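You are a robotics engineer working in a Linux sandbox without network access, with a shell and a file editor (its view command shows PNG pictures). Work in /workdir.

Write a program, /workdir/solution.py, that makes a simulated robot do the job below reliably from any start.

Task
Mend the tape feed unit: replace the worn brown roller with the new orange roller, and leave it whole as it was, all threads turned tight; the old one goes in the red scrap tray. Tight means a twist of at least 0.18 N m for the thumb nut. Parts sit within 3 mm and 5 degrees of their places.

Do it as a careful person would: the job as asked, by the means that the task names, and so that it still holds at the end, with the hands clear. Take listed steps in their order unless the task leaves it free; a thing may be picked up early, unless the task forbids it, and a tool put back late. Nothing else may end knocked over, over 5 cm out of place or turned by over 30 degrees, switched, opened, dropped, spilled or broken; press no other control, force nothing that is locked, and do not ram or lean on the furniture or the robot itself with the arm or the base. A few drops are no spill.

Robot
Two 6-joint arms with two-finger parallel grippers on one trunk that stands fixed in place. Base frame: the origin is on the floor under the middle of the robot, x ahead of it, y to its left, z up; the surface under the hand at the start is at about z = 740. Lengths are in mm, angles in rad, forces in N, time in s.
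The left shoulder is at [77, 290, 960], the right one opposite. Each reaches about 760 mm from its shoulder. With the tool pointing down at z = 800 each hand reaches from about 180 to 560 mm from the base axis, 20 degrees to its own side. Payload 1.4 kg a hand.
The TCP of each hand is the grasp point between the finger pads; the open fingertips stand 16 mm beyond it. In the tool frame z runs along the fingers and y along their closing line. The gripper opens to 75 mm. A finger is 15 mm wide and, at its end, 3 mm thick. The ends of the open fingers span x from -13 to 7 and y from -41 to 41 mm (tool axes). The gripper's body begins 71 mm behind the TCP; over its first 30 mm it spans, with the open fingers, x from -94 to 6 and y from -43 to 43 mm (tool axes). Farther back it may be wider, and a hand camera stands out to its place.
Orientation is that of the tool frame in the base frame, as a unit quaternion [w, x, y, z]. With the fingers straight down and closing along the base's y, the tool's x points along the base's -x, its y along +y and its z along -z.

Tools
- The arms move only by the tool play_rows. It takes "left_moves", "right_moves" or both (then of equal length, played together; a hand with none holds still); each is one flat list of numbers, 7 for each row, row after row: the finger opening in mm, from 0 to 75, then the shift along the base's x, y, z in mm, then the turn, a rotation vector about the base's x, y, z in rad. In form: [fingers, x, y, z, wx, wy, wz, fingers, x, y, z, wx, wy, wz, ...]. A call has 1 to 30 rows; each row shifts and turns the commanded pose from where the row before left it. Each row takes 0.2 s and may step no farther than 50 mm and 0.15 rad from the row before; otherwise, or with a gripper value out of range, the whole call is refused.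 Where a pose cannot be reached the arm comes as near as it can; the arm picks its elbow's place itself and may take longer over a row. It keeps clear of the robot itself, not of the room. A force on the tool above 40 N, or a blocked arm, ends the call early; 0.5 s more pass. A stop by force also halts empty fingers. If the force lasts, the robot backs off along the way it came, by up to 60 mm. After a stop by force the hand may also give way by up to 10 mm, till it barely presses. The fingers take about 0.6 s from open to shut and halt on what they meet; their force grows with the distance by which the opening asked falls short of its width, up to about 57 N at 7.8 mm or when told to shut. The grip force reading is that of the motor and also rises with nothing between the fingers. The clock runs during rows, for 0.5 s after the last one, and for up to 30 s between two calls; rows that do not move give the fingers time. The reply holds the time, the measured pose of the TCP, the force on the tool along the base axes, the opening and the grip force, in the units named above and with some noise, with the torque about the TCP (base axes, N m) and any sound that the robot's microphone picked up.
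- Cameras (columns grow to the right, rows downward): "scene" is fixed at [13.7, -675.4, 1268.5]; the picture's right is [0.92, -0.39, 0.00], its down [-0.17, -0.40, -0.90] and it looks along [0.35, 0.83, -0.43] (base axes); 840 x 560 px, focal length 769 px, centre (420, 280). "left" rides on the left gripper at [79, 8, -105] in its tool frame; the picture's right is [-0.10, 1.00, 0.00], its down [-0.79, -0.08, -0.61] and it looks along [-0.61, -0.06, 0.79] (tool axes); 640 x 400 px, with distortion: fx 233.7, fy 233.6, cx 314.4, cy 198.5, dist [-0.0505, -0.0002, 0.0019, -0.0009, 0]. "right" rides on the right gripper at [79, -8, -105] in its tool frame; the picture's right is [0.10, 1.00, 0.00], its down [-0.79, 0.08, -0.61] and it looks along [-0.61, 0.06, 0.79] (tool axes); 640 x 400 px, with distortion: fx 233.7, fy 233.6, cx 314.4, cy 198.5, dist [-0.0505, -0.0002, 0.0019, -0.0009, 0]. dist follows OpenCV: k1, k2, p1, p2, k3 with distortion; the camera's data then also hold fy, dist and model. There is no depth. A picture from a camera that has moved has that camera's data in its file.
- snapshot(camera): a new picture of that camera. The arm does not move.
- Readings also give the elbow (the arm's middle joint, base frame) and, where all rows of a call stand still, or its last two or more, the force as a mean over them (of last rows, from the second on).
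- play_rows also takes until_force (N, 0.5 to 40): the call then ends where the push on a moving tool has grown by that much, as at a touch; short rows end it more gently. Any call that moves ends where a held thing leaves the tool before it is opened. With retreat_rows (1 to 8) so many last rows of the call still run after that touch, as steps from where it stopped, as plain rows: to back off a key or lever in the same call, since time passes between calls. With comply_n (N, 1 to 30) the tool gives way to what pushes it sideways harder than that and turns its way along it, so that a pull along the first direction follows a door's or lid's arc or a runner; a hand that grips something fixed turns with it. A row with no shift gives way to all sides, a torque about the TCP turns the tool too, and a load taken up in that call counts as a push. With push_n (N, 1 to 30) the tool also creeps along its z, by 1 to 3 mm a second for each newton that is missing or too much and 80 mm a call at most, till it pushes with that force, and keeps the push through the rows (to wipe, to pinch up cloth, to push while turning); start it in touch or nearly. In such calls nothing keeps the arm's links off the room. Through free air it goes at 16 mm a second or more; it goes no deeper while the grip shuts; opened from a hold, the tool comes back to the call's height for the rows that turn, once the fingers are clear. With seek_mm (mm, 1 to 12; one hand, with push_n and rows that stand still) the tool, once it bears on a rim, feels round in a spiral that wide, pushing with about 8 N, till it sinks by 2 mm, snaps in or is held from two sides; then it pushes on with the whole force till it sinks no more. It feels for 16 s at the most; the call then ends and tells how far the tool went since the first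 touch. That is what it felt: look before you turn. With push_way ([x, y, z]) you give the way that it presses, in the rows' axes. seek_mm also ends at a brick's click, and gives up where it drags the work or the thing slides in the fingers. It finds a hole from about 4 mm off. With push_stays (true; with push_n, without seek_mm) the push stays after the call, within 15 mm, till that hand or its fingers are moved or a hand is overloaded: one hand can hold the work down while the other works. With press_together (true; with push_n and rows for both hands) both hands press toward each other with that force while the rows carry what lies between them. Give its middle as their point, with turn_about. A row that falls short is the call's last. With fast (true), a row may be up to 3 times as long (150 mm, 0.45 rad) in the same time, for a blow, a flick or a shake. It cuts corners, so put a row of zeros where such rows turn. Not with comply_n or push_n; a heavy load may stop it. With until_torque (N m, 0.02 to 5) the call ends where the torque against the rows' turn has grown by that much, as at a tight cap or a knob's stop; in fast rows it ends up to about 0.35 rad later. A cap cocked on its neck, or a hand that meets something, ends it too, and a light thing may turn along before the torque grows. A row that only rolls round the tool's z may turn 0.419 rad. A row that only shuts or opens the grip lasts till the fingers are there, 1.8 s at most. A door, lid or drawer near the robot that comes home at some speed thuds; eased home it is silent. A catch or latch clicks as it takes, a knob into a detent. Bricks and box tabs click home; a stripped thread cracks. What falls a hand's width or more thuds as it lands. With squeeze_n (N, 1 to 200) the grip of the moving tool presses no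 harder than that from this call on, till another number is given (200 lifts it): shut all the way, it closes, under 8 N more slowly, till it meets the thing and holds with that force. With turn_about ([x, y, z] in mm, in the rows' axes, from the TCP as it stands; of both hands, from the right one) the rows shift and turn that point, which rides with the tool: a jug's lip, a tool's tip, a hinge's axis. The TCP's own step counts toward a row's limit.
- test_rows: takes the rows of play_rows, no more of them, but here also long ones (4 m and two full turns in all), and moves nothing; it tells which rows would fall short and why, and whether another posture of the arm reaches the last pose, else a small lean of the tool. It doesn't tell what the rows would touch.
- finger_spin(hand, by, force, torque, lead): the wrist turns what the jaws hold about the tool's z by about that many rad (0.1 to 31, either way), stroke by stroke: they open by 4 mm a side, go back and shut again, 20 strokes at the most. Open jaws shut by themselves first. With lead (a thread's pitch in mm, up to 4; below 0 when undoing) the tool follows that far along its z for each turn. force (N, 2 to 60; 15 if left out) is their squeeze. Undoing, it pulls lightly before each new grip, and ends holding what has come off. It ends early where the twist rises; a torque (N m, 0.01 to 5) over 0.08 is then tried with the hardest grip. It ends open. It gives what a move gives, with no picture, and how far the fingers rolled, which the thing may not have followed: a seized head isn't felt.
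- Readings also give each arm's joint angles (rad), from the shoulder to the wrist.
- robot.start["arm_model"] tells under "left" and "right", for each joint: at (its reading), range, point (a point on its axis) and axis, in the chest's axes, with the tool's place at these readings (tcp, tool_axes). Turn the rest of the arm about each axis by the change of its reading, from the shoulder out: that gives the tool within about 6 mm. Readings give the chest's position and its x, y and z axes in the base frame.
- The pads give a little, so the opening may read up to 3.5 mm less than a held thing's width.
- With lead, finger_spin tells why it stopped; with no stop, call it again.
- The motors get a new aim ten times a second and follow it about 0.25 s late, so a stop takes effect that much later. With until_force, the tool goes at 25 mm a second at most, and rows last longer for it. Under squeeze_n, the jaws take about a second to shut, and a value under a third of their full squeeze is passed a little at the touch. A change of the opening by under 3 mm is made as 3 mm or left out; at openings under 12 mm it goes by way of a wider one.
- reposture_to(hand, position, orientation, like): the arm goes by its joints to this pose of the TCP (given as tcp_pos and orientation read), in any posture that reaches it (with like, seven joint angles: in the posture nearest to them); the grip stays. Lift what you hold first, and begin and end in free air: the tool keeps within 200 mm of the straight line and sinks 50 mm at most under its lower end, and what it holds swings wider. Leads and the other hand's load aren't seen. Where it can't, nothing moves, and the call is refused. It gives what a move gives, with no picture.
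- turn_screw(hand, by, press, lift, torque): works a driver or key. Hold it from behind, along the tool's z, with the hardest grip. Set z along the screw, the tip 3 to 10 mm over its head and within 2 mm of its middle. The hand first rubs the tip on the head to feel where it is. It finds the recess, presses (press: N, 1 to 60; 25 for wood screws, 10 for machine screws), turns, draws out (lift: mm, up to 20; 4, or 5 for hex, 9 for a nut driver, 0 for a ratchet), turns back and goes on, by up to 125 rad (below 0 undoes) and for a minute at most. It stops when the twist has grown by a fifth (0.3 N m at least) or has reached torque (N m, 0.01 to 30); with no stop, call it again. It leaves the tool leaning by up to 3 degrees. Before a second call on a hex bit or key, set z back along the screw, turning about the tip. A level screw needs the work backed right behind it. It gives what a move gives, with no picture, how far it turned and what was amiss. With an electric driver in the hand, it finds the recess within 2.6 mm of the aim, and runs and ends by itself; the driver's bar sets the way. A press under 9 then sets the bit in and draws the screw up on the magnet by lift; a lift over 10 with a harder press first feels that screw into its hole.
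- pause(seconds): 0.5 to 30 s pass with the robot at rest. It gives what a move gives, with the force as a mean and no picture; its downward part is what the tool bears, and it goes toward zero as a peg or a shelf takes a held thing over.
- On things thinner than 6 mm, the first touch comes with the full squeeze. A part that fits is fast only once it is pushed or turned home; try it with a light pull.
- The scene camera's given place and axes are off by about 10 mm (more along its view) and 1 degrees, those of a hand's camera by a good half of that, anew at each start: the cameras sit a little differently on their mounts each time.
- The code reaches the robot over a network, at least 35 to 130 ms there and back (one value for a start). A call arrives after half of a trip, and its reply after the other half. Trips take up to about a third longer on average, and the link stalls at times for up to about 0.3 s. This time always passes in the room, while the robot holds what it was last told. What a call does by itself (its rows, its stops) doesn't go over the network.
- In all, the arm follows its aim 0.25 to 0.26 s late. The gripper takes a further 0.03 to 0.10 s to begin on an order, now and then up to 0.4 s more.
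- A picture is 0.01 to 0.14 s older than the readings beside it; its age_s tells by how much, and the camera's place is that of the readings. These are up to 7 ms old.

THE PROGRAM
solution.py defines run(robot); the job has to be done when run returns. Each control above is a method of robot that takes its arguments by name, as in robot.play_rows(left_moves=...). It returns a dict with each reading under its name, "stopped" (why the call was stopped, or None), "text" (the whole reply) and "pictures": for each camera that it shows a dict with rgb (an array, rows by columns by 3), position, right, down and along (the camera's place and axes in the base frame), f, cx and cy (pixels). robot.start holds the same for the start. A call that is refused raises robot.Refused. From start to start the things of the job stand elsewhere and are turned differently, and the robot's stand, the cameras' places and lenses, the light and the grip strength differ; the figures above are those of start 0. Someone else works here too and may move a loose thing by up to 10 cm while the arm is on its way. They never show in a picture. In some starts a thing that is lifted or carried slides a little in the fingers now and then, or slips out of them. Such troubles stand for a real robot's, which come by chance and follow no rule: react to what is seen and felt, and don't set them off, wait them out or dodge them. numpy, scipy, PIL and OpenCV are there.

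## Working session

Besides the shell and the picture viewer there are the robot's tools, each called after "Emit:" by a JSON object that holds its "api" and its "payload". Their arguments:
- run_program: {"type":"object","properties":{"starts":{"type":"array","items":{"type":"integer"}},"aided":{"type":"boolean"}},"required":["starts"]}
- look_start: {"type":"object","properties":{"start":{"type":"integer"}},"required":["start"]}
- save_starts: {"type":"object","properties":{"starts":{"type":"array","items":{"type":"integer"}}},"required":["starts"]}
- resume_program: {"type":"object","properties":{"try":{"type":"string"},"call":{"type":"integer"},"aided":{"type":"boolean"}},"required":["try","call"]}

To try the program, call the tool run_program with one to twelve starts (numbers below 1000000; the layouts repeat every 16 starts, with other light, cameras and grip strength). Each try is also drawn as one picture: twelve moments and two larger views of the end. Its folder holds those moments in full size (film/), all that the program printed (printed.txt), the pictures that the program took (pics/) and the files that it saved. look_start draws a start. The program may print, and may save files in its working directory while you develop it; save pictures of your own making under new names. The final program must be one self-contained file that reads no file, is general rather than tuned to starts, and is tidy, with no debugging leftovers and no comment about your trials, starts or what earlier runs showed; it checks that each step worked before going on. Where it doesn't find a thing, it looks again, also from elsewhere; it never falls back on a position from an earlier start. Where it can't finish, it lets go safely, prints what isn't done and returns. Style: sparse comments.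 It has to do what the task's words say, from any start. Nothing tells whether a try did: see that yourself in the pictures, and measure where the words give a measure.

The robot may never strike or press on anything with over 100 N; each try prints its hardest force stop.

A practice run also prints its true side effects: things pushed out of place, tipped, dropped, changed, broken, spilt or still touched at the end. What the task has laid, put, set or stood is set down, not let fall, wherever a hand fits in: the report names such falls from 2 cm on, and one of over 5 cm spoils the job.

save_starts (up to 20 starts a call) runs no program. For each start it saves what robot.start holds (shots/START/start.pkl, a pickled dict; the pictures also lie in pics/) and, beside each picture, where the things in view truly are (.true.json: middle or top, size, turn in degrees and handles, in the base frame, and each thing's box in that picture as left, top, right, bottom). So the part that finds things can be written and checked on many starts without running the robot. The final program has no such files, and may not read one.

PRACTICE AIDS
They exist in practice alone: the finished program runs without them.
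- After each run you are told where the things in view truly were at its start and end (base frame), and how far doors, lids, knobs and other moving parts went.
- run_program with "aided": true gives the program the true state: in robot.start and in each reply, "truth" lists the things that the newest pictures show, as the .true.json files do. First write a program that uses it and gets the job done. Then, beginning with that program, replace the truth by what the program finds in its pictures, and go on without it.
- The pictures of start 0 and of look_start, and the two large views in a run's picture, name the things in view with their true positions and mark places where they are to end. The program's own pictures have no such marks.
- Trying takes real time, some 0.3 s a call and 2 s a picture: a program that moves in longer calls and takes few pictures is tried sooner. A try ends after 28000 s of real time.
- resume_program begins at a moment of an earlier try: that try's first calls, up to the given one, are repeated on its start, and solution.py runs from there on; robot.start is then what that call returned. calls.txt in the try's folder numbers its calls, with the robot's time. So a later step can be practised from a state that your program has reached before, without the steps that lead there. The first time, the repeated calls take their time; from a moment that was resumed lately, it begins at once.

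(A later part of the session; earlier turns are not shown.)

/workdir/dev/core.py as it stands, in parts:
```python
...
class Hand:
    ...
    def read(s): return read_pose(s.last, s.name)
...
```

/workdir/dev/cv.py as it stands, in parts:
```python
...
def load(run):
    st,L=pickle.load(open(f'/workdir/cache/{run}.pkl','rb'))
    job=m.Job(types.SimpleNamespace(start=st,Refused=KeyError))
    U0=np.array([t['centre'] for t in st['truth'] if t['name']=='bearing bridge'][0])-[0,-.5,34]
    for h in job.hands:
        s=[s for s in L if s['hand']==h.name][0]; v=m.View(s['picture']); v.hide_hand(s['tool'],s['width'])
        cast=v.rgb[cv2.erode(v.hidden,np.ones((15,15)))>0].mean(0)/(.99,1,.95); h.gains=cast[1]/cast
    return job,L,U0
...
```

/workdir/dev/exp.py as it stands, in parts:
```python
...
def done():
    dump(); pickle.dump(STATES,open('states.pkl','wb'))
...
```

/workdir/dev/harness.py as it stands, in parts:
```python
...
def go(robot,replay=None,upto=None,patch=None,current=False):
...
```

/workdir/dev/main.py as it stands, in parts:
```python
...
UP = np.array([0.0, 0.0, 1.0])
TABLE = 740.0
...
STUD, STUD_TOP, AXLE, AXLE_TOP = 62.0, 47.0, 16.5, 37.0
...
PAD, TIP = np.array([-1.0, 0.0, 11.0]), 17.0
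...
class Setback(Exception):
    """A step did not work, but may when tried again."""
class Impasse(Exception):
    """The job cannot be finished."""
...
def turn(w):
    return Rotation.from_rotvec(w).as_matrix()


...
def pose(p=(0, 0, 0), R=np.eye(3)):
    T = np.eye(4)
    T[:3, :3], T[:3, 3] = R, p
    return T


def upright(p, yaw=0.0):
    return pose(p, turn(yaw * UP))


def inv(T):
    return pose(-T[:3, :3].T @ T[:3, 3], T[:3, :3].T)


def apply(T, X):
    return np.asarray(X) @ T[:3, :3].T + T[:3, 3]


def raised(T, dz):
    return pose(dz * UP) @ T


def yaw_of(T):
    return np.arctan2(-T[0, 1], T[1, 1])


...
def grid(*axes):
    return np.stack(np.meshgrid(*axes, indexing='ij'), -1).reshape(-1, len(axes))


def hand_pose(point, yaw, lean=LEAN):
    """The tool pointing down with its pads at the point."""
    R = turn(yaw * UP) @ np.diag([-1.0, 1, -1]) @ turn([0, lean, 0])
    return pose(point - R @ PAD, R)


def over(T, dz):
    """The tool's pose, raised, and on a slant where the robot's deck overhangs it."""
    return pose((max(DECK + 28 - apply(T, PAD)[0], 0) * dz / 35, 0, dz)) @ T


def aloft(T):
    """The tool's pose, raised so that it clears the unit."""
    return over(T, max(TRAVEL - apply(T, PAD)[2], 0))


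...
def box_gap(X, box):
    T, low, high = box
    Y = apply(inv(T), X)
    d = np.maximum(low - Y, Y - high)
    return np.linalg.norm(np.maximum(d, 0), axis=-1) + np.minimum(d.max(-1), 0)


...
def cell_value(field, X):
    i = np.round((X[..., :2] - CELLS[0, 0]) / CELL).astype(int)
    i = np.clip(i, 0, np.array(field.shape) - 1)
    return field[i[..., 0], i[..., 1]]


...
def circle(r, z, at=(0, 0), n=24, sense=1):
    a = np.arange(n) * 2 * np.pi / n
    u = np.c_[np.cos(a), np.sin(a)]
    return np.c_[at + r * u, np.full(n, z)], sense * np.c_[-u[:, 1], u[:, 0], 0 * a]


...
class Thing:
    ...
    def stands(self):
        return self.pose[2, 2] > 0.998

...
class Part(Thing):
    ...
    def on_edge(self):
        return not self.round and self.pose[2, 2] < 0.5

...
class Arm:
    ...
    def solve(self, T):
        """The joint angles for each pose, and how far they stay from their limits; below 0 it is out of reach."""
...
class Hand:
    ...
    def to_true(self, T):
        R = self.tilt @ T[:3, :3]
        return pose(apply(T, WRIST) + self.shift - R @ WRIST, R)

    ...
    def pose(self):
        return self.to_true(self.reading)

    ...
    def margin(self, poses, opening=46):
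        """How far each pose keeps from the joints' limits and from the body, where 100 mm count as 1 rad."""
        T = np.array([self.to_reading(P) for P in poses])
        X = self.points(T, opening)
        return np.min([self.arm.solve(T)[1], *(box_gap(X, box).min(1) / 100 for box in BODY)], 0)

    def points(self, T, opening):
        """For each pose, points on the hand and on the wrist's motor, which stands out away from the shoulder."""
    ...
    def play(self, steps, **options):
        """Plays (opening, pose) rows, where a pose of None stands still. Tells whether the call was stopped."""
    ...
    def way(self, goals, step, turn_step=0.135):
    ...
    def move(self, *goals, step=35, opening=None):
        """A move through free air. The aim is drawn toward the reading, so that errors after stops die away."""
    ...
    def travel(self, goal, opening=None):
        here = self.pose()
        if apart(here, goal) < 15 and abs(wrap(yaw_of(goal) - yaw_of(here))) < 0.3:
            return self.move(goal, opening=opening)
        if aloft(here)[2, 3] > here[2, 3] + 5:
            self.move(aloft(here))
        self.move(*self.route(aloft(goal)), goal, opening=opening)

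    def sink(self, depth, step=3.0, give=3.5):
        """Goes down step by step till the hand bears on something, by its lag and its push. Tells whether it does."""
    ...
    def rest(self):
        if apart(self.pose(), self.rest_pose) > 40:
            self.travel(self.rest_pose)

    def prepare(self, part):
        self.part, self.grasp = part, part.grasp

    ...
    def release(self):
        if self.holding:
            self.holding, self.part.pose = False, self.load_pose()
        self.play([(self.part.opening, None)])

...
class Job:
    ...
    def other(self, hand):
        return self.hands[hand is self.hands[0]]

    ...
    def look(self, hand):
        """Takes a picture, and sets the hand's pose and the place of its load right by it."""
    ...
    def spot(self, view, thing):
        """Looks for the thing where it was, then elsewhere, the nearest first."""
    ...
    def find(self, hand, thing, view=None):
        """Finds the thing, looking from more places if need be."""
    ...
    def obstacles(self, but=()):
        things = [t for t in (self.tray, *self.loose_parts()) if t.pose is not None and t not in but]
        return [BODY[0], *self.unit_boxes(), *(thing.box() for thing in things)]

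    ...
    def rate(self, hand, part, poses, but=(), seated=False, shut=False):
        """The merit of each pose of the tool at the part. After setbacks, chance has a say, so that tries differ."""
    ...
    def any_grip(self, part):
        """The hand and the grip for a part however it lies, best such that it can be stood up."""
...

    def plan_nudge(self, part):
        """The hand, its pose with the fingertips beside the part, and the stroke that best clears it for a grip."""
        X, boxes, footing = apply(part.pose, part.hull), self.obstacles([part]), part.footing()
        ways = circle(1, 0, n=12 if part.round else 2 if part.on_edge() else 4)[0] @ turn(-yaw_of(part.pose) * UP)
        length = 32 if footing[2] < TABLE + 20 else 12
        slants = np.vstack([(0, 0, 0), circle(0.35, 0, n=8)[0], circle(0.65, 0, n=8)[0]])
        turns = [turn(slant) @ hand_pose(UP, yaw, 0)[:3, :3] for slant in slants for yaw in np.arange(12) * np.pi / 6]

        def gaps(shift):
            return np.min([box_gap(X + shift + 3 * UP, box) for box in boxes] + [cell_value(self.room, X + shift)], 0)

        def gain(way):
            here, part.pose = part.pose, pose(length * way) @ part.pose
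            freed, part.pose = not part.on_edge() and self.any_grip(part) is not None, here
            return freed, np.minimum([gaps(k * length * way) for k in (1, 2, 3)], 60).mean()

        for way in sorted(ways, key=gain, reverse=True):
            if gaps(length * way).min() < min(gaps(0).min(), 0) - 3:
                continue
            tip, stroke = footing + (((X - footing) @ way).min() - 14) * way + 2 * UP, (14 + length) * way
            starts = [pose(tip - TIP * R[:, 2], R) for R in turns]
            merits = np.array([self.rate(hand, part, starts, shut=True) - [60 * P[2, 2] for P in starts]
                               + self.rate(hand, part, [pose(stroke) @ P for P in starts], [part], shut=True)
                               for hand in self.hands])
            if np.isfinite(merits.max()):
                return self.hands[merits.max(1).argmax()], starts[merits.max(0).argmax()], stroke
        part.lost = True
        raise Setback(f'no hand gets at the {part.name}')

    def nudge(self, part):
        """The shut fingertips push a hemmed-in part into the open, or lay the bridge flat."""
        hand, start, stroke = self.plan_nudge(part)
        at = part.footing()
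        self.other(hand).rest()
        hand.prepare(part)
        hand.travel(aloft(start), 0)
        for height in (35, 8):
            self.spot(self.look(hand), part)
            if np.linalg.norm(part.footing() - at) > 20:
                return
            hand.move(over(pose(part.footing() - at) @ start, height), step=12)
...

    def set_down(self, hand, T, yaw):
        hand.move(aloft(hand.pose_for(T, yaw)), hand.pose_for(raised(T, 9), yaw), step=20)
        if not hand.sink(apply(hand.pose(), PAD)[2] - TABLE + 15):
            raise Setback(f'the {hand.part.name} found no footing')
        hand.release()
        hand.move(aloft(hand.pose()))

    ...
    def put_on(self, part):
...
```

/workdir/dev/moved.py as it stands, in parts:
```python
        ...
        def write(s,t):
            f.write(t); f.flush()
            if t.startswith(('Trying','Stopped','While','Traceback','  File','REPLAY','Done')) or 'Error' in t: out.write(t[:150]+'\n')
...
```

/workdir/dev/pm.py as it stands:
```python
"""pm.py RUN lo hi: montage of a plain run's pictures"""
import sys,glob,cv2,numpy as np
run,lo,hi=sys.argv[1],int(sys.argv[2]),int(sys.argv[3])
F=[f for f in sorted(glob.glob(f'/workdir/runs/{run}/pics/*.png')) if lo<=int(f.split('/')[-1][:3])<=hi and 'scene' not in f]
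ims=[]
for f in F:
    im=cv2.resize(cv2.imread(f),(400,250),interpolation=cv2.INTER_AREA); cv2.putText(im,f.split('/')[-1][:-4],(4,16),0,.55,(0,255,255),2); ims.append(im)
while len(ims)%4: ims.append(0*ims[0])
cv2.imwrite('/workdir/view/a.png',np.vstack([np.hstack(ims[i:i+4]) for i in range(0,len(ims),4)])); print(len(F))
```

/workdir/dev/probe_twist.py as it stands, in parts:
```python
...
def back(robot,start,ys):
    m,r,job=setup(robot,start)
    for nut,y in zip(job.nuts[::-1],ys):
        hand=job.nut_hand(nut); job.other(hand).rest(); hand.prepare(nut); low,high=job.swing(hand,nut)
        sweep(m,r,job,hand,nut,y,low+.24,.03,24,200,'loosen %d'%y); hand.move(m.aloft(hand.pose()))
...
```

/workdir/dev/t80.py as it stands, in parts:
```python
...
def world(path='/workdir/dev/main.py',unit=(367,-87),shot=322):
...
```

View /workdir/view/a.png

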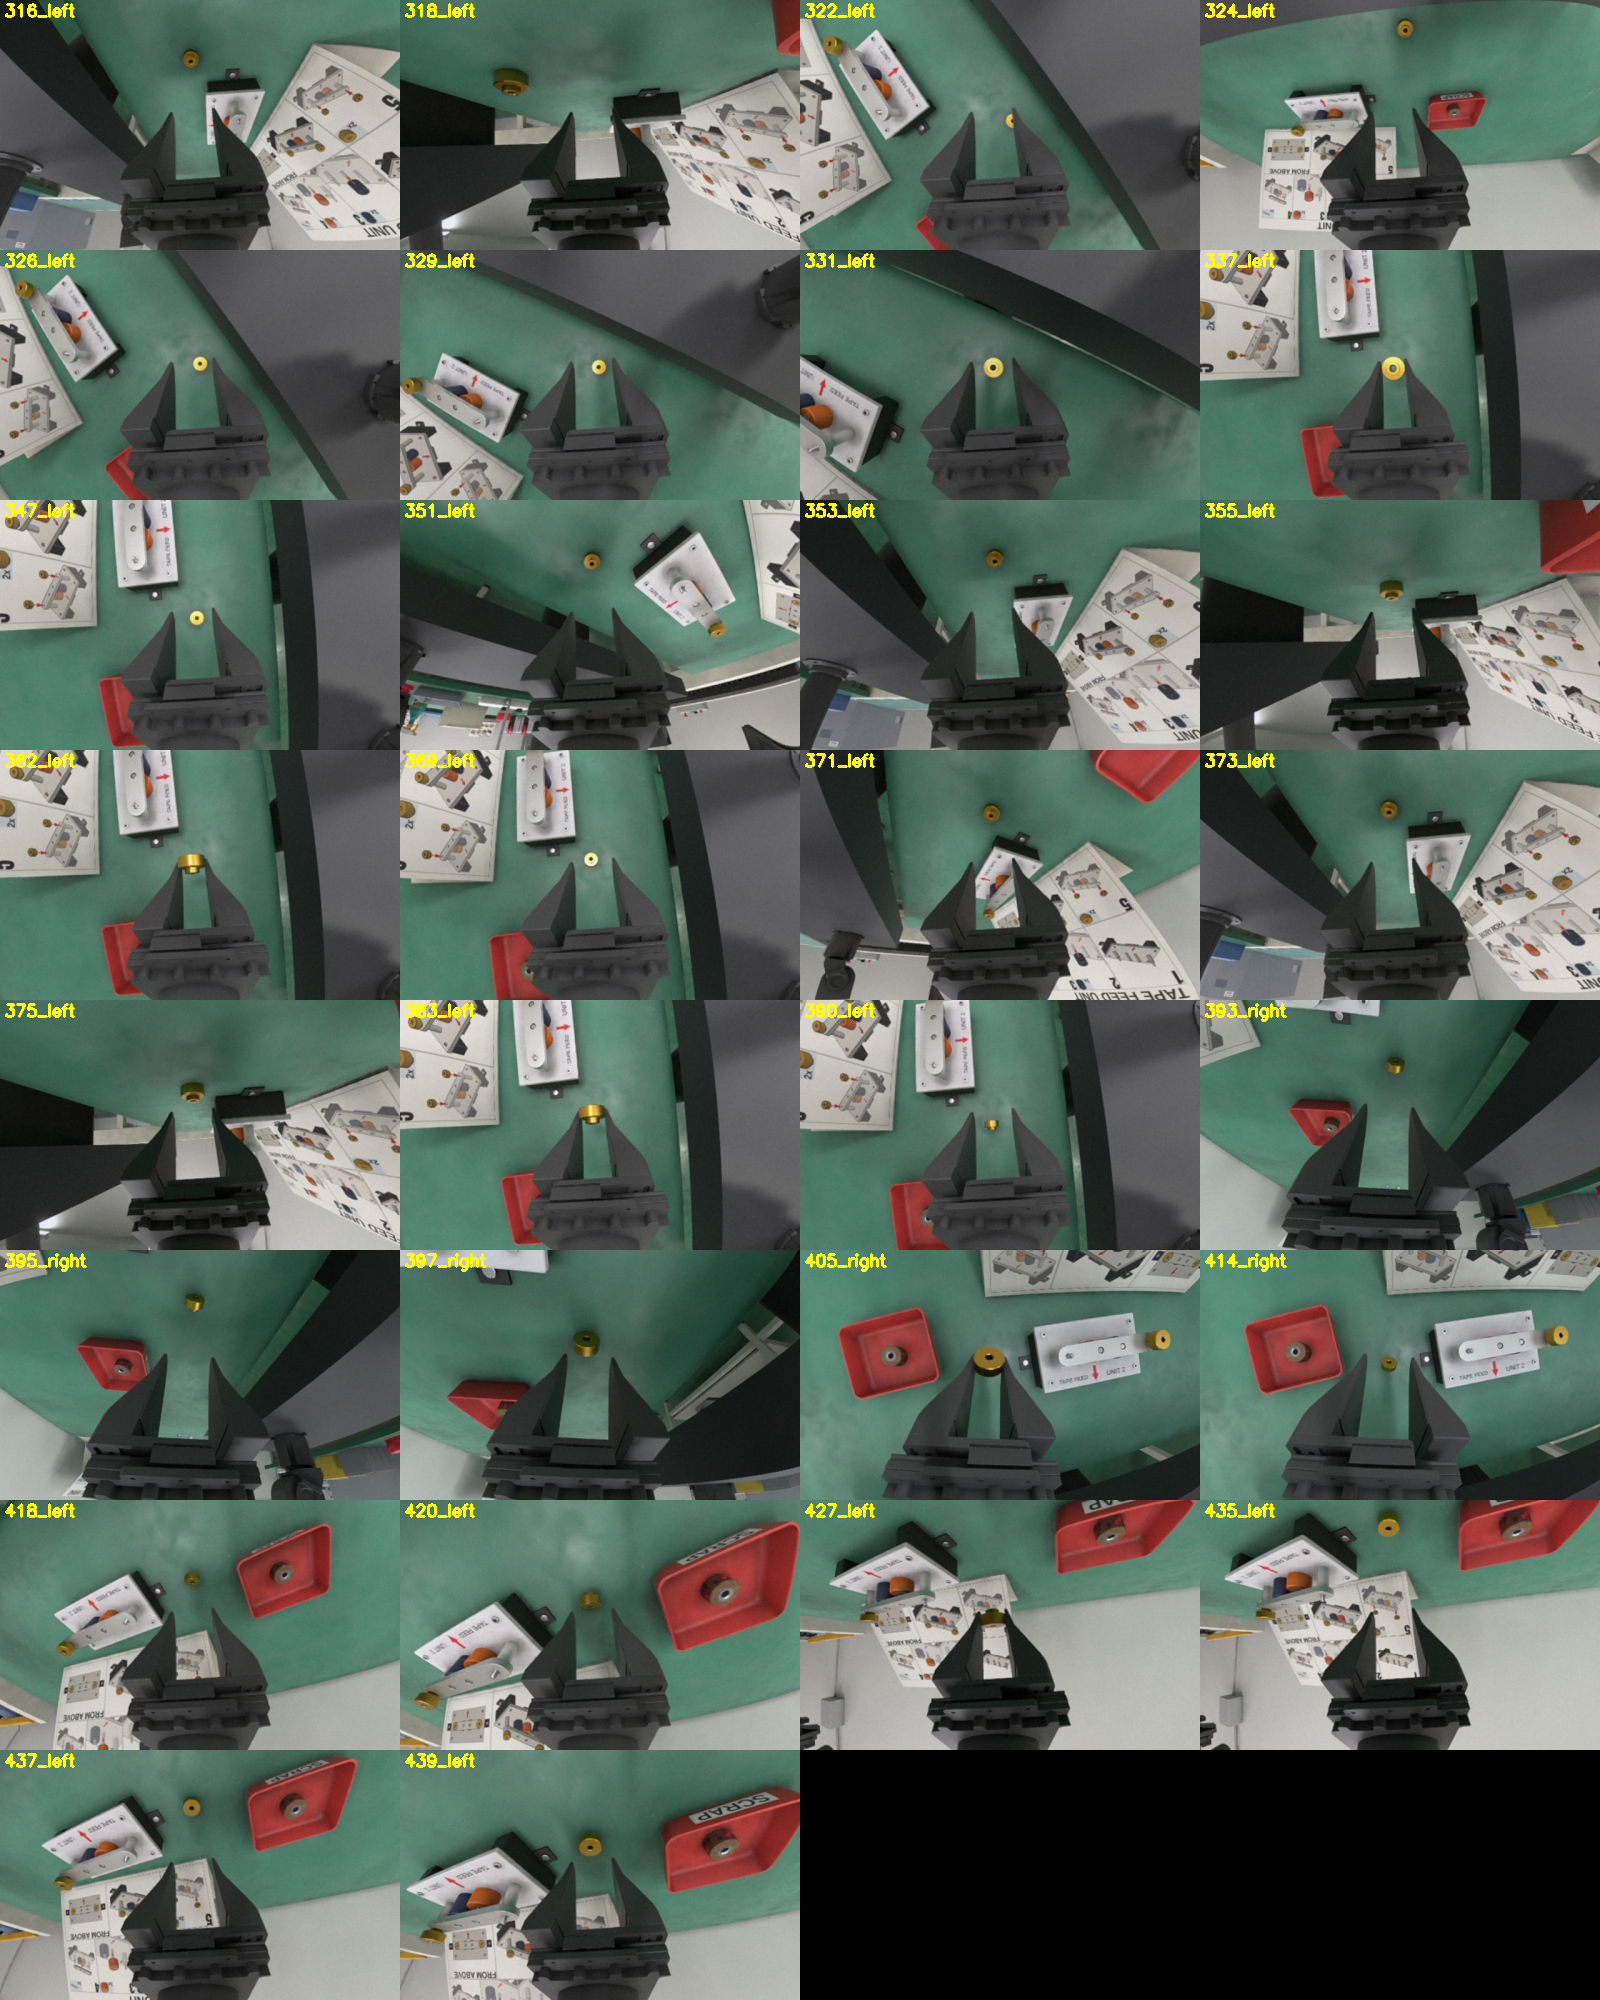

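```bash
cd /workdir && nproc && cat > dev/t90.py <<'E'
import sys; sys.path.insert(0,'/workdir/dev')
import numpy as np, t80, time
from multiprocessing import Pool
path=sys.argv[1] if len(sys.argv)>1 else 'main'
def one(a):
    y,w,x=a
    m,j=t80.world(f'/workdir/dev/{path}.py',(367,63)); j.new.pose=j.new.seat; j.new.mounted=True
    j.bridge.pose=m.upright((x,y,m.TABLE),np.radians(w))
    if j.any_grip(j.bridge): return 'grip'
    try: h,P,s=j.plan_nudge(j.bridge); return f'n{np.degrees(np.arctan2(s[1],s[0])):.0f}'
    except m.Setback: return 'NONE'
if __name__=='__main__':
    xs=(165,175,182,190,200,210,220,230)
    with Pool(4) as p:
      for y in (0,64,160,290):
        for w in (-40,-18,0,18):
            print(y,w,*[f'{x}:{r:5}' for x,r in zip(xs,p.map(one,[(y,w,x) for x in xs]))],flush=True)
E
time OMP_NUM_THREADS=1 python dev/t90.py
```

```text
2
0 -40 165:n-130 175:NONE  182:NONE  190:NONE  200:grip  210:grip  220:grip  230:grip 
0 -18 165:NONE  175:NONE  182:NONE  190:n72   200:n72   210:grip  220:grip  230:grip 
0 0 165:n90   175:n90   182:n90   190:n90   200:n90   210:n0    220:grip  230:grip 
0 18 165:NONE  175:NONE  182:NONE  190:n-72  200:n-72  210:grip  220:grip  230:grip 
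64 -40 165:n-130 175:NONE  182:NONE  190:NONE  200:grip  210:grip  220:grip  230:grip 
64 -18 165:NONE  175:NONE  182:NONE  190:n72   200:n72   210:grip  220:grip  230:grip 
64 0 165:n90   175:n90   182:n90   190:n90   200:n0    210:n0    220:grip  230:grip 
64 18 165:NONE  175:NONE  182:NONE  190:n-72  200:n-72  210:grip  220:grip  230:grip 
160 -40 165:n-130 175:n-40  182:n-40  190:n-40  200:grip  210:grip  220:grip  230:grip 
160 -18 165:NONE  175:NONE  182:NONE  190:n-18  200:n72   210:grip  220:grip  230:grip 
160 0 165:n90   175:n90   182:n90   190:n0    200:n0    210:n0    220:grip  230:grip 
160 18 165:NONE  175:NONE  182:n-72  190:n18   200:n-72  210:grip  220:grip  230:grip 
290 -40 165:n-130 175:n-40  182:n-40  190:n-40  200:n-40  210:n-40  220:grip  230:grip 
290 -18 165:NONE  175:NONE  182:n72   190:n-18  200:n-18  210:grip  220:grip  230:grip 
290 0 165:n90   175:n90   182:n90   190:n0    200:n0    210:n0    220:grip  230:grip 
290 18 165:NONE  175:NONE  182:n-72  190:n18   200:n-72  210:grip  220:grip  230:grip 
real	1m41.381s
user	3m6.133s
sys	0m3.441s
```

```bash
cd /workdir && cat > dev/t91.py <<'E'
import sys; sys.path.insert(0,'/workdir/dev')
import numpy as np, t80
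m,j=t80.world('/workdir/dev/main.py',(367,63)); j.new.pose=j.new.seat; j.new.mounted=True
print(j.hands[0].arm.range, j.hands[0].arm.point)
for tip in ((156,72,742),(170,72,742),(174,128,742)):
  tip=np.array(tip,float); print(tip)
  for h in j.hands:
    G=[(a,d,y) for a in (0,.2,.35,.5,.65,.8) for d in np.arange(8 if a else 1)*np.pi/4 for y in np.arange(12)*np.pi/6]
    Rs=[m.turn(a*np.array([np.cos(d),np.sin(d),0]))@m.hand_pose(m.UP,y,0)[:3,:3] for a,d,y in G]
    T=np.array([m.pose(tip-m.TIP*R[:,2],R) for R in Rs])
    X=h.points(T,0); q,jm=h.arm.solve(T); ja=h.margin([m.aloft(P) for P in T],0); dk=np.min([m.box_gap(X,b).min(1) for b in m.BODY],0)
    low=X[...,2].min(1)
    sc=np.minimum(np.minimum(jm,ja),dk/100)
    for i in np.argsort(-sc)[:5]: print(' ',h.name,np.degrees(G[i]).round(),'joints %.2f aloft %.2f deck %.0f low %.1f'%(jm[i],ja[i],dk[i],low[i]),q[i])
E
python dev/t91.py
```

```text
[[-2.58  3.02]
 [-1.54  2.06]
 [ 0.03  3.05]
 [-1.54  1.54]
 [ 0.03  3.11]
 [-2.06  2.06]] [[  60.1  300.1  919.3]
 [  79.9  297.3  960.2]
 [  90.4  295.9 1224. ]
 [ 340.1  261.4 1233.7]
 [ 379.4  256.  1159.8]
 [ 340.3  261.2 1124.4]]
[156.  72. 742.]
  left [29. 90.  0.] joints 0.79 aloft 0.16 deck 9 low 739.9 [0.8  0.74 2.02 0.75 1.22 0.73]
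  left [37. 90. 60.] joints 0.42 aloft 0.06 deck 10 low 739.4 [0.7  0.75 2.09 0.83 1.17 1.64]
  left [20. 90.  0.] joints 0.91 aloft 0.30 deck 5 low 740.7 [0.85 0.62 2.14 0.62 1.31 0.82]
  left [29. 90. 30.] joints 0.82 aloft 0.18 deck 5 low 739.6 [0.76 0.69 2.11 0.72 1.23 1.22]
  left [ 29.  90. 330.] joints 0.77 aloft 0.14 deck 5 low 739.6 [0.86 0.75 1.96 0.77 1.2  0.27]
  right [ 46.  45. 300.] joints 0.08 aloft 0.37 deck 4 low 715.6 [0.89 0.81 2.16 0.07 0.78 1.98]
  right [ 37.  45. 330.] joints 0.57 aloft 0.60 deck 3 low 733.7 [0.93 0.77 2.05 0.21 0.93 1.49]
  right [20. 90.  0.] joints 0.66 aloft 0.01 deck 5 low 740.7 [1.08 0.92 1.51 0.88 1.26 1.05]
  right [ 29.  90. 300.] joints 0.05 aloft 0.01 deck 2 low 740.1 [1.02 0.87 1.66 0.88 1.15 2.01]
  right [46. 45. 90.] joints 0.76 aloft 0.54 deck -0 low 737.9 [ 1.02  0.72  1.97  0.22  0.8  -0.46]
[170.  72. 742.]
  left [ 46. 135.  60.] joints 0.68 aloft 0.56 deck 18 low 715.6 [0.46 0.75 2.38 0.34 0.82 1.38]
  left [37. 90. 60.] joints 0.45 aloft 0.15 deck 23 low 739.4 [0.67 0.77 2.03 0.88 1.18 1.61]
  left [37. 90. 30.] joints 0.63 aloft 0.14 deck 22 low 733.1 [0.69 0.85 1.92 0.9  1.18 1.1 ]
  left [ 46. 135. 270.] joints 0.72 aloft 0.51 deck 14 low 737.9 [ 0.69  0.54  2.33  0.37  0.78 -0.92]
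  left [37. 90.  0.] joints 0.61 aloft 0.12 deck 22 low 738.5 [0.73 0.89 1.83 0.93 1.16 0.62]
  right [46. 45. 90.] joints 0.76 aloft 0.62 deck 14 low 737.9 [ 0.99  0.74  1.92  0.28  0.79 -0.5 ]
  right [ 46.  45. 300.] joints 0.12 aloft 0.29 deck 18 low 715.6 [0.86 0.82 2.1  0.14 0.77 1.94]
  right [ 46.  45. 330.] joints 0.65 aloft 0.58 deck 10 low 715.6 [0.85 0.87 1.99 0.22 0.77 1.41]
  right [ 29.  90. 300.] joints 0.08 aloft 0.12 deck 11 low 740.1 [0.99 0.9  1.61 0.92 1.16 1.98]
  right [ 37.  45. 300.] joints 0.07 aloft 0.23 deck 11 low 733.7 [0.91 0.74 2.11 0.19 0.93 1.99]
[174. 128. 742.]
  left [ 46. 135.  60.] joints 0.67 aloft 0.47 deck 22 low 715.6 [0.22 0.77 2.38 0.49 0.92 1.1 ]
  left [37. 90. 30.] joints 0.67 aloft 0.19 deck 24 low 733.1 [0.53 0.8  2.05 0.87 1.26 0.96]
  left [37. 90. 60.] joints 0.60 aloft 0.19 deck 27 low 739.4 [0.51 0.73 2.15 0.85 1.27 1.46]
  left [37. 90.  0.] joints 0.65 aloft 0.18 deck 24 low 738.5 [0.58 0.84 1.98 0.89 1.23 0.49]
  left [ 46. 135. 270.] joints 0.66 aloft 0.42 deck 18 low 737.9 [ 0.5   0.52  2.4   0.5   0.81 -1.19]
  right [46. 45. 90.] joints 0.77 aloft 0.52 deck 18 low 737.9 [ 1.05  0.87  1.67  0.34  0.81 -0.41]
  right [ 46.  45. 330.] joints 0.53 aloft 0.49 deck 12 low 715.6 [0.94 0.95 1.78 0.25 0.78 1.53]
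  right [37. 45. 90.] joints 0.92 aloft 0.54 deck 8 low 738.6 [ 1.1   0.86  1.61  0.44  0.96 -0.39]
  right [ 29.  45. 330.] joints 0.48 aloft 0.51 deck 5 low 739.7 [1.03 0.85 1.75 0.42 1.09 1.58]
  right [ 20.  45. 330.] joints 0.44 aloft 0.52 deck 4 low 740.5 [1.08 0.83 1.7  0.51 1.24 1.62]
```

```bash
cd /workdir && python dev/pm.py 074_start367 224 246; python - <<'E'
import json,glob
for f in sorted(glob.glob('/workdir/runs/074_start367/pics/2[2-4]*.json')):
    d=json.load(open(f)); print(f[-14:],d.get('position'),d.get('along'))
E
```

```text
7
/220_left.json [374.5, 167.1, 894.6] [-0.0362, -0.765, -0.643]
/224_left.json [375.5, 168.0, 965.5] [-0.0345, -0.7634, -0.645]
/226_left.json [257.9, 248.6, 965.0] [-0.0451, -0.7841, -0.619]
/228_left.json [261.7, 252.4, 873.2] [-0.0462, -0.7924, -0.6083]
/237_left.json [296.2, 157.9, 960.9] [-0.0667, -0.7952, -0.6027]
241_right.json [280.7, -17.6, 955.0] [-0.0311, 0.7979, -0.602]
243_right.json [286.2, -17.1, 868.8] [-0.0395, 0.7859, -0.617]
246_right.json [220.5, 16.5, 984.7] [0.06, 0.5962, -0.8006]
248_right.json [220.6, 16.5, 984.8] [0.0603, 0.5961, -0.8006]
```

View /workdir/view/a.png

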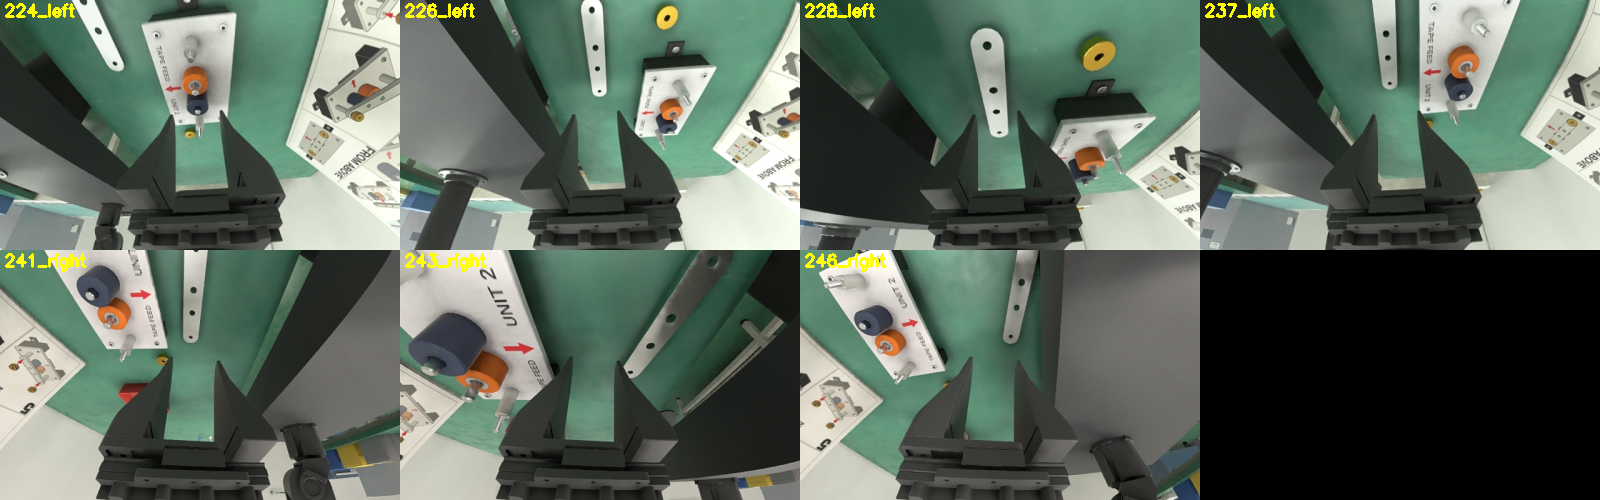

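```bash
cd /workdir && cat > dev/probe_drag.py <<'E'
"""Dev only: can the shut fingertips drag the bridge by its top?"""
import numpy as np
def patch(m,rec):
    def truth():
        t=[t for t in rec.last.get('truth') or [] if t['name']=='bearing bridge']
        return (t[0]['centre'],t[0].get('turn')) if t else None
    def probe(s):
        part=s.bridge; hand=s.hands[0] if part.pose[1,3]>-40 else s.hands[1]
        s.other(hand).rest(); hand.prepare(part)
        for slant,yaw,along,push,dx in ((0.0,-np.pi/2*hand.side,0,5,-35),(.35,0,0,5,35),(.35,-np.pi/2*hand.side,0,3,-25),(.35,-np.pi/3*hand.side,16.5,5,25),(.35,-np.pi/2*hand.side,40,8,-20)):
            R=m.turn([0,slant,0])@m.hand_pose(m.UP,yaw,0)[:3,:3]
            def start(): return m.pose(m.apply(part.pose,(0,along,10))-m.TIP*R[:,2],R)
            if hand.margin([start(),m.aloft(start())],0).min()<.05: print('Trying skip',slant,yaw); continue
            hand.travel(m.aloft(start()),0)
            for h in (35,8):
                s.spot(s.look(hand),part); hand.move(m.over(start(),h),step=12)
            s.look(hand); t0=truth()
            ok=hand.sink(18); A=hand.to_true(hand.aim); p0=hand.pose()[:3,3]
            hand.play([(0,T) for T in hand.way([m.pose((dx,0,0))@A],5)],push_n=push,push_way=[0,0,-1])
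            print('Trying',rec.last['text'][:0],'F',rec.last[hand.name+'_wrist_force'],rec.last['stopped'])
            p1=hand.pose()[:3,3]; hand.aim=hand.reading
            hand.move(m.raised(hand.pose(),12),m.aloft(hand.pose()),step=15); hand.release(); s.find(hand,part)
            print('Trying drag',slant,round(yaw,2),along,push,dx,ok,'hand',p1-p0,t0,truth())
        raise m.Impasse('probe over')
    m.Job.tell_rollers_apart=probe
E
cat > solution.py <<'E'
import sys; sys.path.insert(0,'/workdir/dev')
import harness, probe_drag
def run(robot): harness.go(robot,patch=probe_drag.patch)
E
```

```text
(no output)
```

Emit:
{"api": "run_program", "payload": {"starts": [351,352], "aided": true}}

```text
start 351: the program ran to its end; ended at 360 s after 235 calls; force stops 1, the hardest at 40 N; side effects: none; picture: runs/076_start351/film.png
truly, at the start (base frame, mm): blue pinch roller middle [367.0, 47.0, 794.0], turned -90.0 degrees; orange roller middle [215.0, 18.0, 751.0], turned -36.0 degrees; bearing bridge middle [367.0, 63.0, 814.0], turned -90.0 degrees; thumb nut middle [367.0, 125.0, 826.0], turned -90.0 degrees; thumb nut middle [367.0, 1.0, 826.0], turned -90.0 degrees; worn brown roller middle [367.0, 80.0, 791.0], turned -90.0 degrees; red scrap tray inside top [417.0, 363.0, 744.0], turned -87.0 degrees; red scrap tray middle [417.0, 363.0, 757.0], turned -87.0 degrees; leaflet middle [656.0, 37.0, 873.0], turned -79.0 degrees
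truly, at the end (base frame, mm): blue pinch roller middle [367.0, 47.0, 794.0], turned -90.0 degrees; orange roller middle [215.0, 18.0, 751.0], turned -36.0 degrees; bearing bridge middle [189.0, 169.0, 744.0], turned -87.0 degrees; thumb nut middle [337.0, 203.0, 748.0], turned 105.0 degrees; thumb nut middle [335.0, -88.0, 748.0], turned 158.0 degrees; worn brown roller middle [367.0, 80.0, 791.0], turned -90.0 degrees; red scrap tray inside top [417.0, 363.0, 744.0], turned -87.0 degrees; red scrap tray middle [417.0, 363.0, 757.0], turned -87.0 degrees
Trying
Trying drag
Trying
Trying again: the left hand met something.
Trying
Trying again: the left hand fell short.
Trying again: the left hand fell short.
Trying skip
Trying
Trying drag
Trying
Trying drag
Trying
Trying drag
Trying
Trying drag
Stopped, because probe over. Not done: tell which roller is the worn one; put the worn roller in the scrap tray; put the orange roller on; put the bri

start 352: the program ran to its end; ended at 302 s after 189 calls; force stops 0; side effects: none; picture: runs/076_start352/film.png
truly, at the start (base frame, mm): blue pinch roller middle [367.0, -53.0, 794.0], turned -90.0 degrees; orange roller middle [273.0, 4.0, 751.0], turned 21.0 degrees; bearing bridge middle [367.0, -37.0, 814.0], turned -90.0 degrees; thumb nut middle [367.0, 25.0, 826.0], turned -90.0 degrees; thumb nut middle [367.0, -99.0, 826.0], turned -90.0 degrees; worn brown roller middle [367.0, -20.0, 791.0], turned -90.0 degrees; red scrap tray inside top [417.0, 263.0, 744.0], turned -87.0 degrees; red scrap tray middle [417.0, 263.0, 757.0], turned -87.0 degrees; leaflet middle [566.0, -110.0, 873.0], turned -94.0 degrees
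truly, at the end (base frame, mm): blue pinch roller middle [367.0, -53.0, 794.0], turned -90.0 degrees; orange roller middle [273.0, 4.0, 751.0], turned 21.0 degrees; bearing bridge middle [223.0, -150.0, 744.0], turned -96.0 degrees; thumb nut middle [338.0, 113.0, 748.0], turned -66.0 degrees; thumb nut middle [336.0, -188.0, 748.0], turned 105.0 degrees; worn brown roller middle [367.0, -20.0, 791.0], turned -90.0 degrees; red scrap tray inside top [417.0, 263.0, 744.0], turned -87.0 degrees; red scrap tray middle [417.0, 263.0, 757.0], turned -87.0 degrees; leaflet middle [566.0, -110.0, 873.0], turned -94.0 degrees
Trying
Trying drag
Trying
Trying drag
Trying
Trying drag
Trying
Trying drag
Trying
Trying drag
Stopped, because probe over. Not done: tell which roller is the worn one; put the worn roller in the scrap tray; put the orange roller on; put the bri
```

```bash
cd /workdir && cp dev/main.py solution.py; for s in 351 352; do grep -n "^Trying" runs/076_start$s/details.txt | cut -c1-220; done; grep -n -B6 -A2 "met something" runs/076_start351/details.txt | cut -c1-230
```

```text
145:Trying  F [6.0, -0.9, 9.1] None
150:Trying drag 0.0 -1.57 0 5 -35 True hand [-18.7  -2.4   0.1] ([264.0, 158.0, 744.0], None) ([245.0, 159.0, 744.0], None)
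166:Trying  F [-17.7, 1.6, 2.9] None
168:Trying again: the left hand met something.
185:Trying  F [3.8, -1.9, 5.9] None
187:Trying again: the left hand fell short.
197:Trying again: the left hand fell short.
200:Trying skip 0.0 -1.5707963267948966
215:Trying  F [-9.1, 1.1, 6.1] None
220:Trying drag 0.35 0 0 5 35 True hand [25.   4.1  2.1] ([220.0, 159.0, 744.0], None) ([219.0, 159.0, 744.0], None)
236:Trying  F [6.1, -1.9, 9.3] None
241:Trying drag 0.35 -1.57 0 3 -25 True hand [-23.9   3.1  -0.1] ([219.0, 159.0, 744.0], None) ([196.0, 164.0, 744.0], None)
256:Trying  F [-4.1, 1.4, 5.2] None
261:Trying drag 0.35 -1.05 16.5 5 25 True hand [15.3  2.5 -1. ] ([196.0, 164.0, 744.0], None) ([204.0, 165.0, 744.0], None)
277:Trying  F [6.1, -2.3, 12.0] None
282:Trying drag 0.35 -1.57 40 8 -20 True hand [-15.3   2.9  -0.2] ([204.0, 165.0, 744.0], None) ([189.0, 169.0, 744.0], None)
140:Trying  F [4.5, 1.2, 6.6] None
145:Trying drag 0.0 1.57 0 5 -35 True hand [-19.5   1.9   1.2] ([247.0, -140.0, 744.0], None) ([234.0, -140.0, 744.0], None)
159:Trying  F [-5.1, -0.5, 4.3] None
164:Trying drag 0.35 0 0 5 35 True hand [24.1 -1.4 -1.2] ([234.0, -140.0, 744.0], None) ([250.0, -141.0, 744.0], None)
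178:Trying  F [4.6, 2.1, 4.5] None
183:Trying drag 0.35 1.57 0 3 -25 True hand [-23.2  -2.2  -0.1] ([250.0, -141.0, 744.0], None) ([229.0, -144.0, 744.0], None)
199:Trying  F [-4.8, -0.8, 5.7] None
204:Trying drag 0.35 1.05 16.5 5 25 True hand [15.4 -2.2 -1. ] ([229.0, -144.0, 744.0], None) ([237.0, -145.0, 744.0], None)
219:Trying  F [2.3, 1.3, 8.3] None
224:Trying drag 0.35 1.57 40 8 -20 True hand [-16.   -3.5  -0.3] ([237.0, -145.0, 744.0], None) ([223.0, -150.0, 744.0], None)
162-#144 253.9 l sink pad [250.7 154.8 755.7] yaw 1 F [-1.8  1.   4.4] tq -0.06 g 0.0  
163-#145 254.8 l sink pad [250.  154.6 755.4] yaw 1 F [2.3 0.1 9.2] tq 0.0 g 0.0  
164-#146 255.6 l sink pad [249.5 154.5 755.8] yaw 1 F [4.3 0.3 3.5] tq -0.01 g 0.0  
165-#147 257.6 l  pad [251.1 166.3 769.3] yaw -2 F [-17.7   1.6   2.9] tq -0.83 g 0.0  
166-Trying  F [-17.7, 1.6, 2.9] None
167-#148 258.9 l move pad [253.8 169.3 783.2] yaw -1 F [ 2.8 -1.7 -1.5] tq -0.02 g 0.0 stopped in row 3 (left hand): the force on the tool passed its limit at 40 N (the readings are from after the  
168:Trying again: the left hand met something.
169-#149 259.9 l release<recover pad [251.5 174.4 785.5] yaw -1 F [-1.2  3.  -0.6] tq 0.21 g 41.0  
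170-#150 261.7 l move<recover pad [253.5 173.5 860.6] yaw -1 F [ 0.4  0.1 -2.5] tq 0.0 g 41.3  
```

```bash
cd /workdir && python - <<'E'
s=open('dev/main.py').read()
old=s[s.index('    def plan_nudge(self, part):'):s.index('    def set_down(self, hand, T, yaw):')]
new='''    def plan_nudge(self, part):
        """The hand, its pose with the fingertips beside or on the part, and the stroke that best frees it."""
        X, boxes, footing = apply(part.pose, part.hull), self.obstacles([part]), part.footing()
        ways = circle(1, 0, n=12 if part.round else 2 if part.on_edge() else 4)[0] @ turn(-yaw_of(part.pose) * UP)
        length = 32 if footing[2] < TABLE + 20 else 12
        slants = np.vstack([(0, 0, 0), circle(0.35, 0, n=8)[0], circle(0.65, 0, n=8)[0]])
        turns = [turn(slant) @ hand_pose(UP, yaw, 0)[:3, :3] for slant in slants for yaw in np.arange(12) * np.pi / 6]
        flat = part is self.bridge and part.stands() and footing[2] < TABLE + 20
        tops = apply(part.pose, grid([0], [0, -40, 40, -STUD, STUD], [part.height + 5])) if flat else []

        def gaps(shift):
            return np.min([box_gap(X + shift + 3 * UP, box) for box in boxes] + [cell_value(self.room, X + shift)], 0)

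        def gain(way):
            here, part.pose = part.pose, pose(length * way) @ part.pose
            freed, part.pose = not part.on_edge() and self.any_grip(part) is not None, here
            return freed, np.minimum([gaps(k * length * way) for k in (1, 2, 3)], 60).mean()

        for way in sorted(ways, key=gain, reverse=True):
            if gaps(length * way).min() < min(gaps(0).min(), 0) - 3:
                continue
            beside, stroke = footing + (((X - footing) @ way).min() - 14) * way + 2 * UP, (14 + length) * way
            for tip in (beside, *tops):
                starts = [pose(tip - TIP * R[:, 2], R) for R in turns]
                merits = np.array([self.rate(hand, part, starts, shut=True) - [60 * P[2, 2] for P in starts]
                                   + self.rate(hand, part, [pose(stroke) @ P for P in starts], [part], shut=True)
                                   for hand in self.hands])
                if np.isfinite(merits.max()):
                    return self.hands[merits.max(1).argmax()], starts[merits.max(0).argmax()], stroke, tip is beside
        part.lost = True
        raise Setback(f'no hand gets at the {part.name}')

    def nudge(self, part):
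        """The shut fingertips push or drag a hemmed-in part into the open, or lay the bridge flat."""
        hand, start, stroke, pushes = self.plan_nudge(part)
        at = part.footing()
        self.other(hand).rest()
        hand.prepare(part)
        hand.travel(aloft(start), 0)
        for height in (35, 8):
            self.spot(self.look(hand), part)
            if np.linalg.norm(part.footing() - at) > 20:
                return
            hand.move(over(pose(part.footing() - at) @ start, height), step=12)
        hand.sink(21)
        start = raised(hand.to_true(hand.aim), 17 if part.on_edge() else 2 * pushes)
        options = dict(until_force=18) if pushes else dict(push_n=5, push_way=[0, 0, -1])
        hand.play([(0, T) for T in hand.way([start, pose(stroke) @ start], 5)], **options)
        hand.move(pose(-0.15 * pushes * stroke + 10 * UP) @ hand.pose(), aloft(hand.pose()), step=15)
        hand.release()
        self.find(hand, part)

'''
open('dev/main.py','w').write(s.replace(old,new))
t=open('dev/t90.py').read()
t=t.replace("h,P,s=j.plan_nudge(j.bridge); return f'n{np.degrees(np.arctan2(s[1],s[0])):.0f}'","h,P,s,p=j.plan_nudge(j.bridge); a=(m.inv(j.bridge.pose)@P@[0,0,m.TIP,1])[1]; return f'{\"n\" if p else \"D\"}{np.degrees(np.arctan2(s[1],s[0])):.0f}'+('' if p else f'@{a:.0f}')").replace('{r:5}','{r:8}').replace('(165,175,182,190,200,210,220,230)','(160,170,182,190,200,210)').replace('(0,64,160,290)','(0,64,160,290)').replace('(-40,-18,0,18)','(-40,-18,0,8)')
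open('dev/t90.py','w').write(t)
E
time OMP_NUM_THREADS=1 python dev/t90.py
```

```text
0 -40 160:D-40@40  170:D-40@0   182:D50@-0   190:D50@0    200:grip     210:grip    
0 -18 160:D-18@40  170:D-18@0   182:D-18@0   190:D-18@-0  200:n72      210:grip    
0 0 160:D0@-40   170:D0@0     182:D0@0     190:D0@0     200:D0@0     210:n0      
0 8 160:D8@-40   170:D8@0     182:D8@0     190:D8@-0    200:D8@0     210:grip    
64 -40 160:D-40@0   170:D50@-0   182:D50@0    190:D50@0    200:grip     210:grip    
64 -18 160:D-18@40  170:D-18@0   182:D-18@-0  190:D-18@-0  200:n72      210:grip    
64 0 160:n90      170:D0@0     182:D0@-0    190:D0@0     200:n0       210:n0      
64 8 160:D8@-40   170:D8@0     182:D8@0     190:D8@-0    200:n8       210:grip    
160 -40 160:D50@0    170:D50@-0   182:n-40     190:D50@0    200:grip     210:grip    
160 -18 160:D-18@0   170:D-18@0   182:D-18@-0  190:n-18     200:n72      210:grip    
160 0 160:D0@0     170:D0@0     182:D0@0     190:n0       200:n0       210:n0      
160 8 160:D8@-0    170:D8@0     182:D8@0     190:n8       200:n8       210:grip    
290 -40 160:D-40@0   170:D-40@-0  182:n-40     190:n-40     200:n-40     210:D50@-0  
290 -18 160:D-18@0   170:D-18@-0  182:D-18@-0  190:n-18     200:n-18     210:grip    
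290 0 160:D0@0     170:D0@-0    182:D0@0     190:n0       200:n0       210:n0      
290 8 160:D8@-0    170:D8@-0    182:D8@-0    190:n8       200:n8       210:grip    
real	2m0.726s
user	3m40.323s
sys	0m4.334s
```

```bash
cd /workdir && cat > dev/shove2.py <<'E'
"""Dev only: drags the parked bridge to the deck, unknown to the job, then has it put back."""
import numpy as np
def make(targets,whole=False):
    def patch(m,rec):
        seed=int(abs(rec.start['left_tcp_pos'][0]*10)+abs(rec.start['right_tcp_pos'][1]*10)); target=targets[seed%len(targets)]
        rng=np.random.default_rng(seed); done=[]
        def truth():
            t=[t for t in rec.last.get('truth') or [] if t['name']=='bearing bridge']
            return t and t[0]['centre']
        def probe(s):
            part=s.bridge
            if not done:
                done.append(1); old=part.pose.copy(); plan=m.Job.plan_nudge
                off=[t for t in rec.start['truth'] if t['name']=='bearing bridge'][0]['centre'][0]-s.unit.pose[0,3]
                slants=np.vstack([(0,0,0),m.circle(.35,0,n=8)[0],m.circle(.65,0,n=8)[0]])
                turns=[m.turn(a)@m.hand_pose(m.UP,y,0)[:3,:3] for a in slants for y in np.arange(12)*np.pi/6]
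                along=[rng.choice([0,0,-8,8,-28,28])]
                def p2(s,part):
                    tip=m.apply(part.pose,(0,along[0],13)); stroke=np.array([-min(part.pose[0,3]+off-target+4,55),0,0]); along[0]=0
                    starts=[m.pose(tip-m.TIP*R[:,2],R) for R in turns]
                    M=np.array([s.rate(h,part,starts,shut=True)-[60*P[2,2] for P in starts]+s.rate(h,part,[m.pose(stroke)@P for P in starts],[part],shut=True) for h in s.hands])
                    if not np.isfinite(M.max()): raise m.Setback('no shove')
                    return s.hands[M.max(1).argmax()],starts[M.max(0).argmax()],stroke,False
                m.Job.plan_nudge=p2
                try:
                    for _ in range(4):
                        if part.pose[0,3]+off>target+6: s.nudge(part)
                except m.Setback as e: print(f'Trying: shove ended: {e}')
                finally: m.Job.plan_nudge=plan
                print(f'Trying: shoved to {target} {truth()} {np.degrees(m.yaw_of(part.pose)):.0f} #{rec.n}'); part.pose=old
                for h in s.hands: h.rest(); h.barred=[]
            s.put_on(part)
            print(f'Trying: back at {truth()} #{rec.n}')
            raise m.Impasse('probe over')
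        nudge=m.Job.nudge
        def n2(s,part):
            nudge(s,part); print(f'Trying: nudged to {truth()} {np.degrees(m.yaw_of(part.pose)):.0f} #{rec.n}')
        m.Job.nudge=n2
        m.Job.tell_rollers_apart=probe
    return patch
E
cat > solution.py <<'E'
import sys; sys.path.insert(0,'/workdir/dev')
import harness, shove2
def run(robot): harness.go(robot,patch=shove2.make([168,175,182,190]))
E
```

```text
(no output)
```

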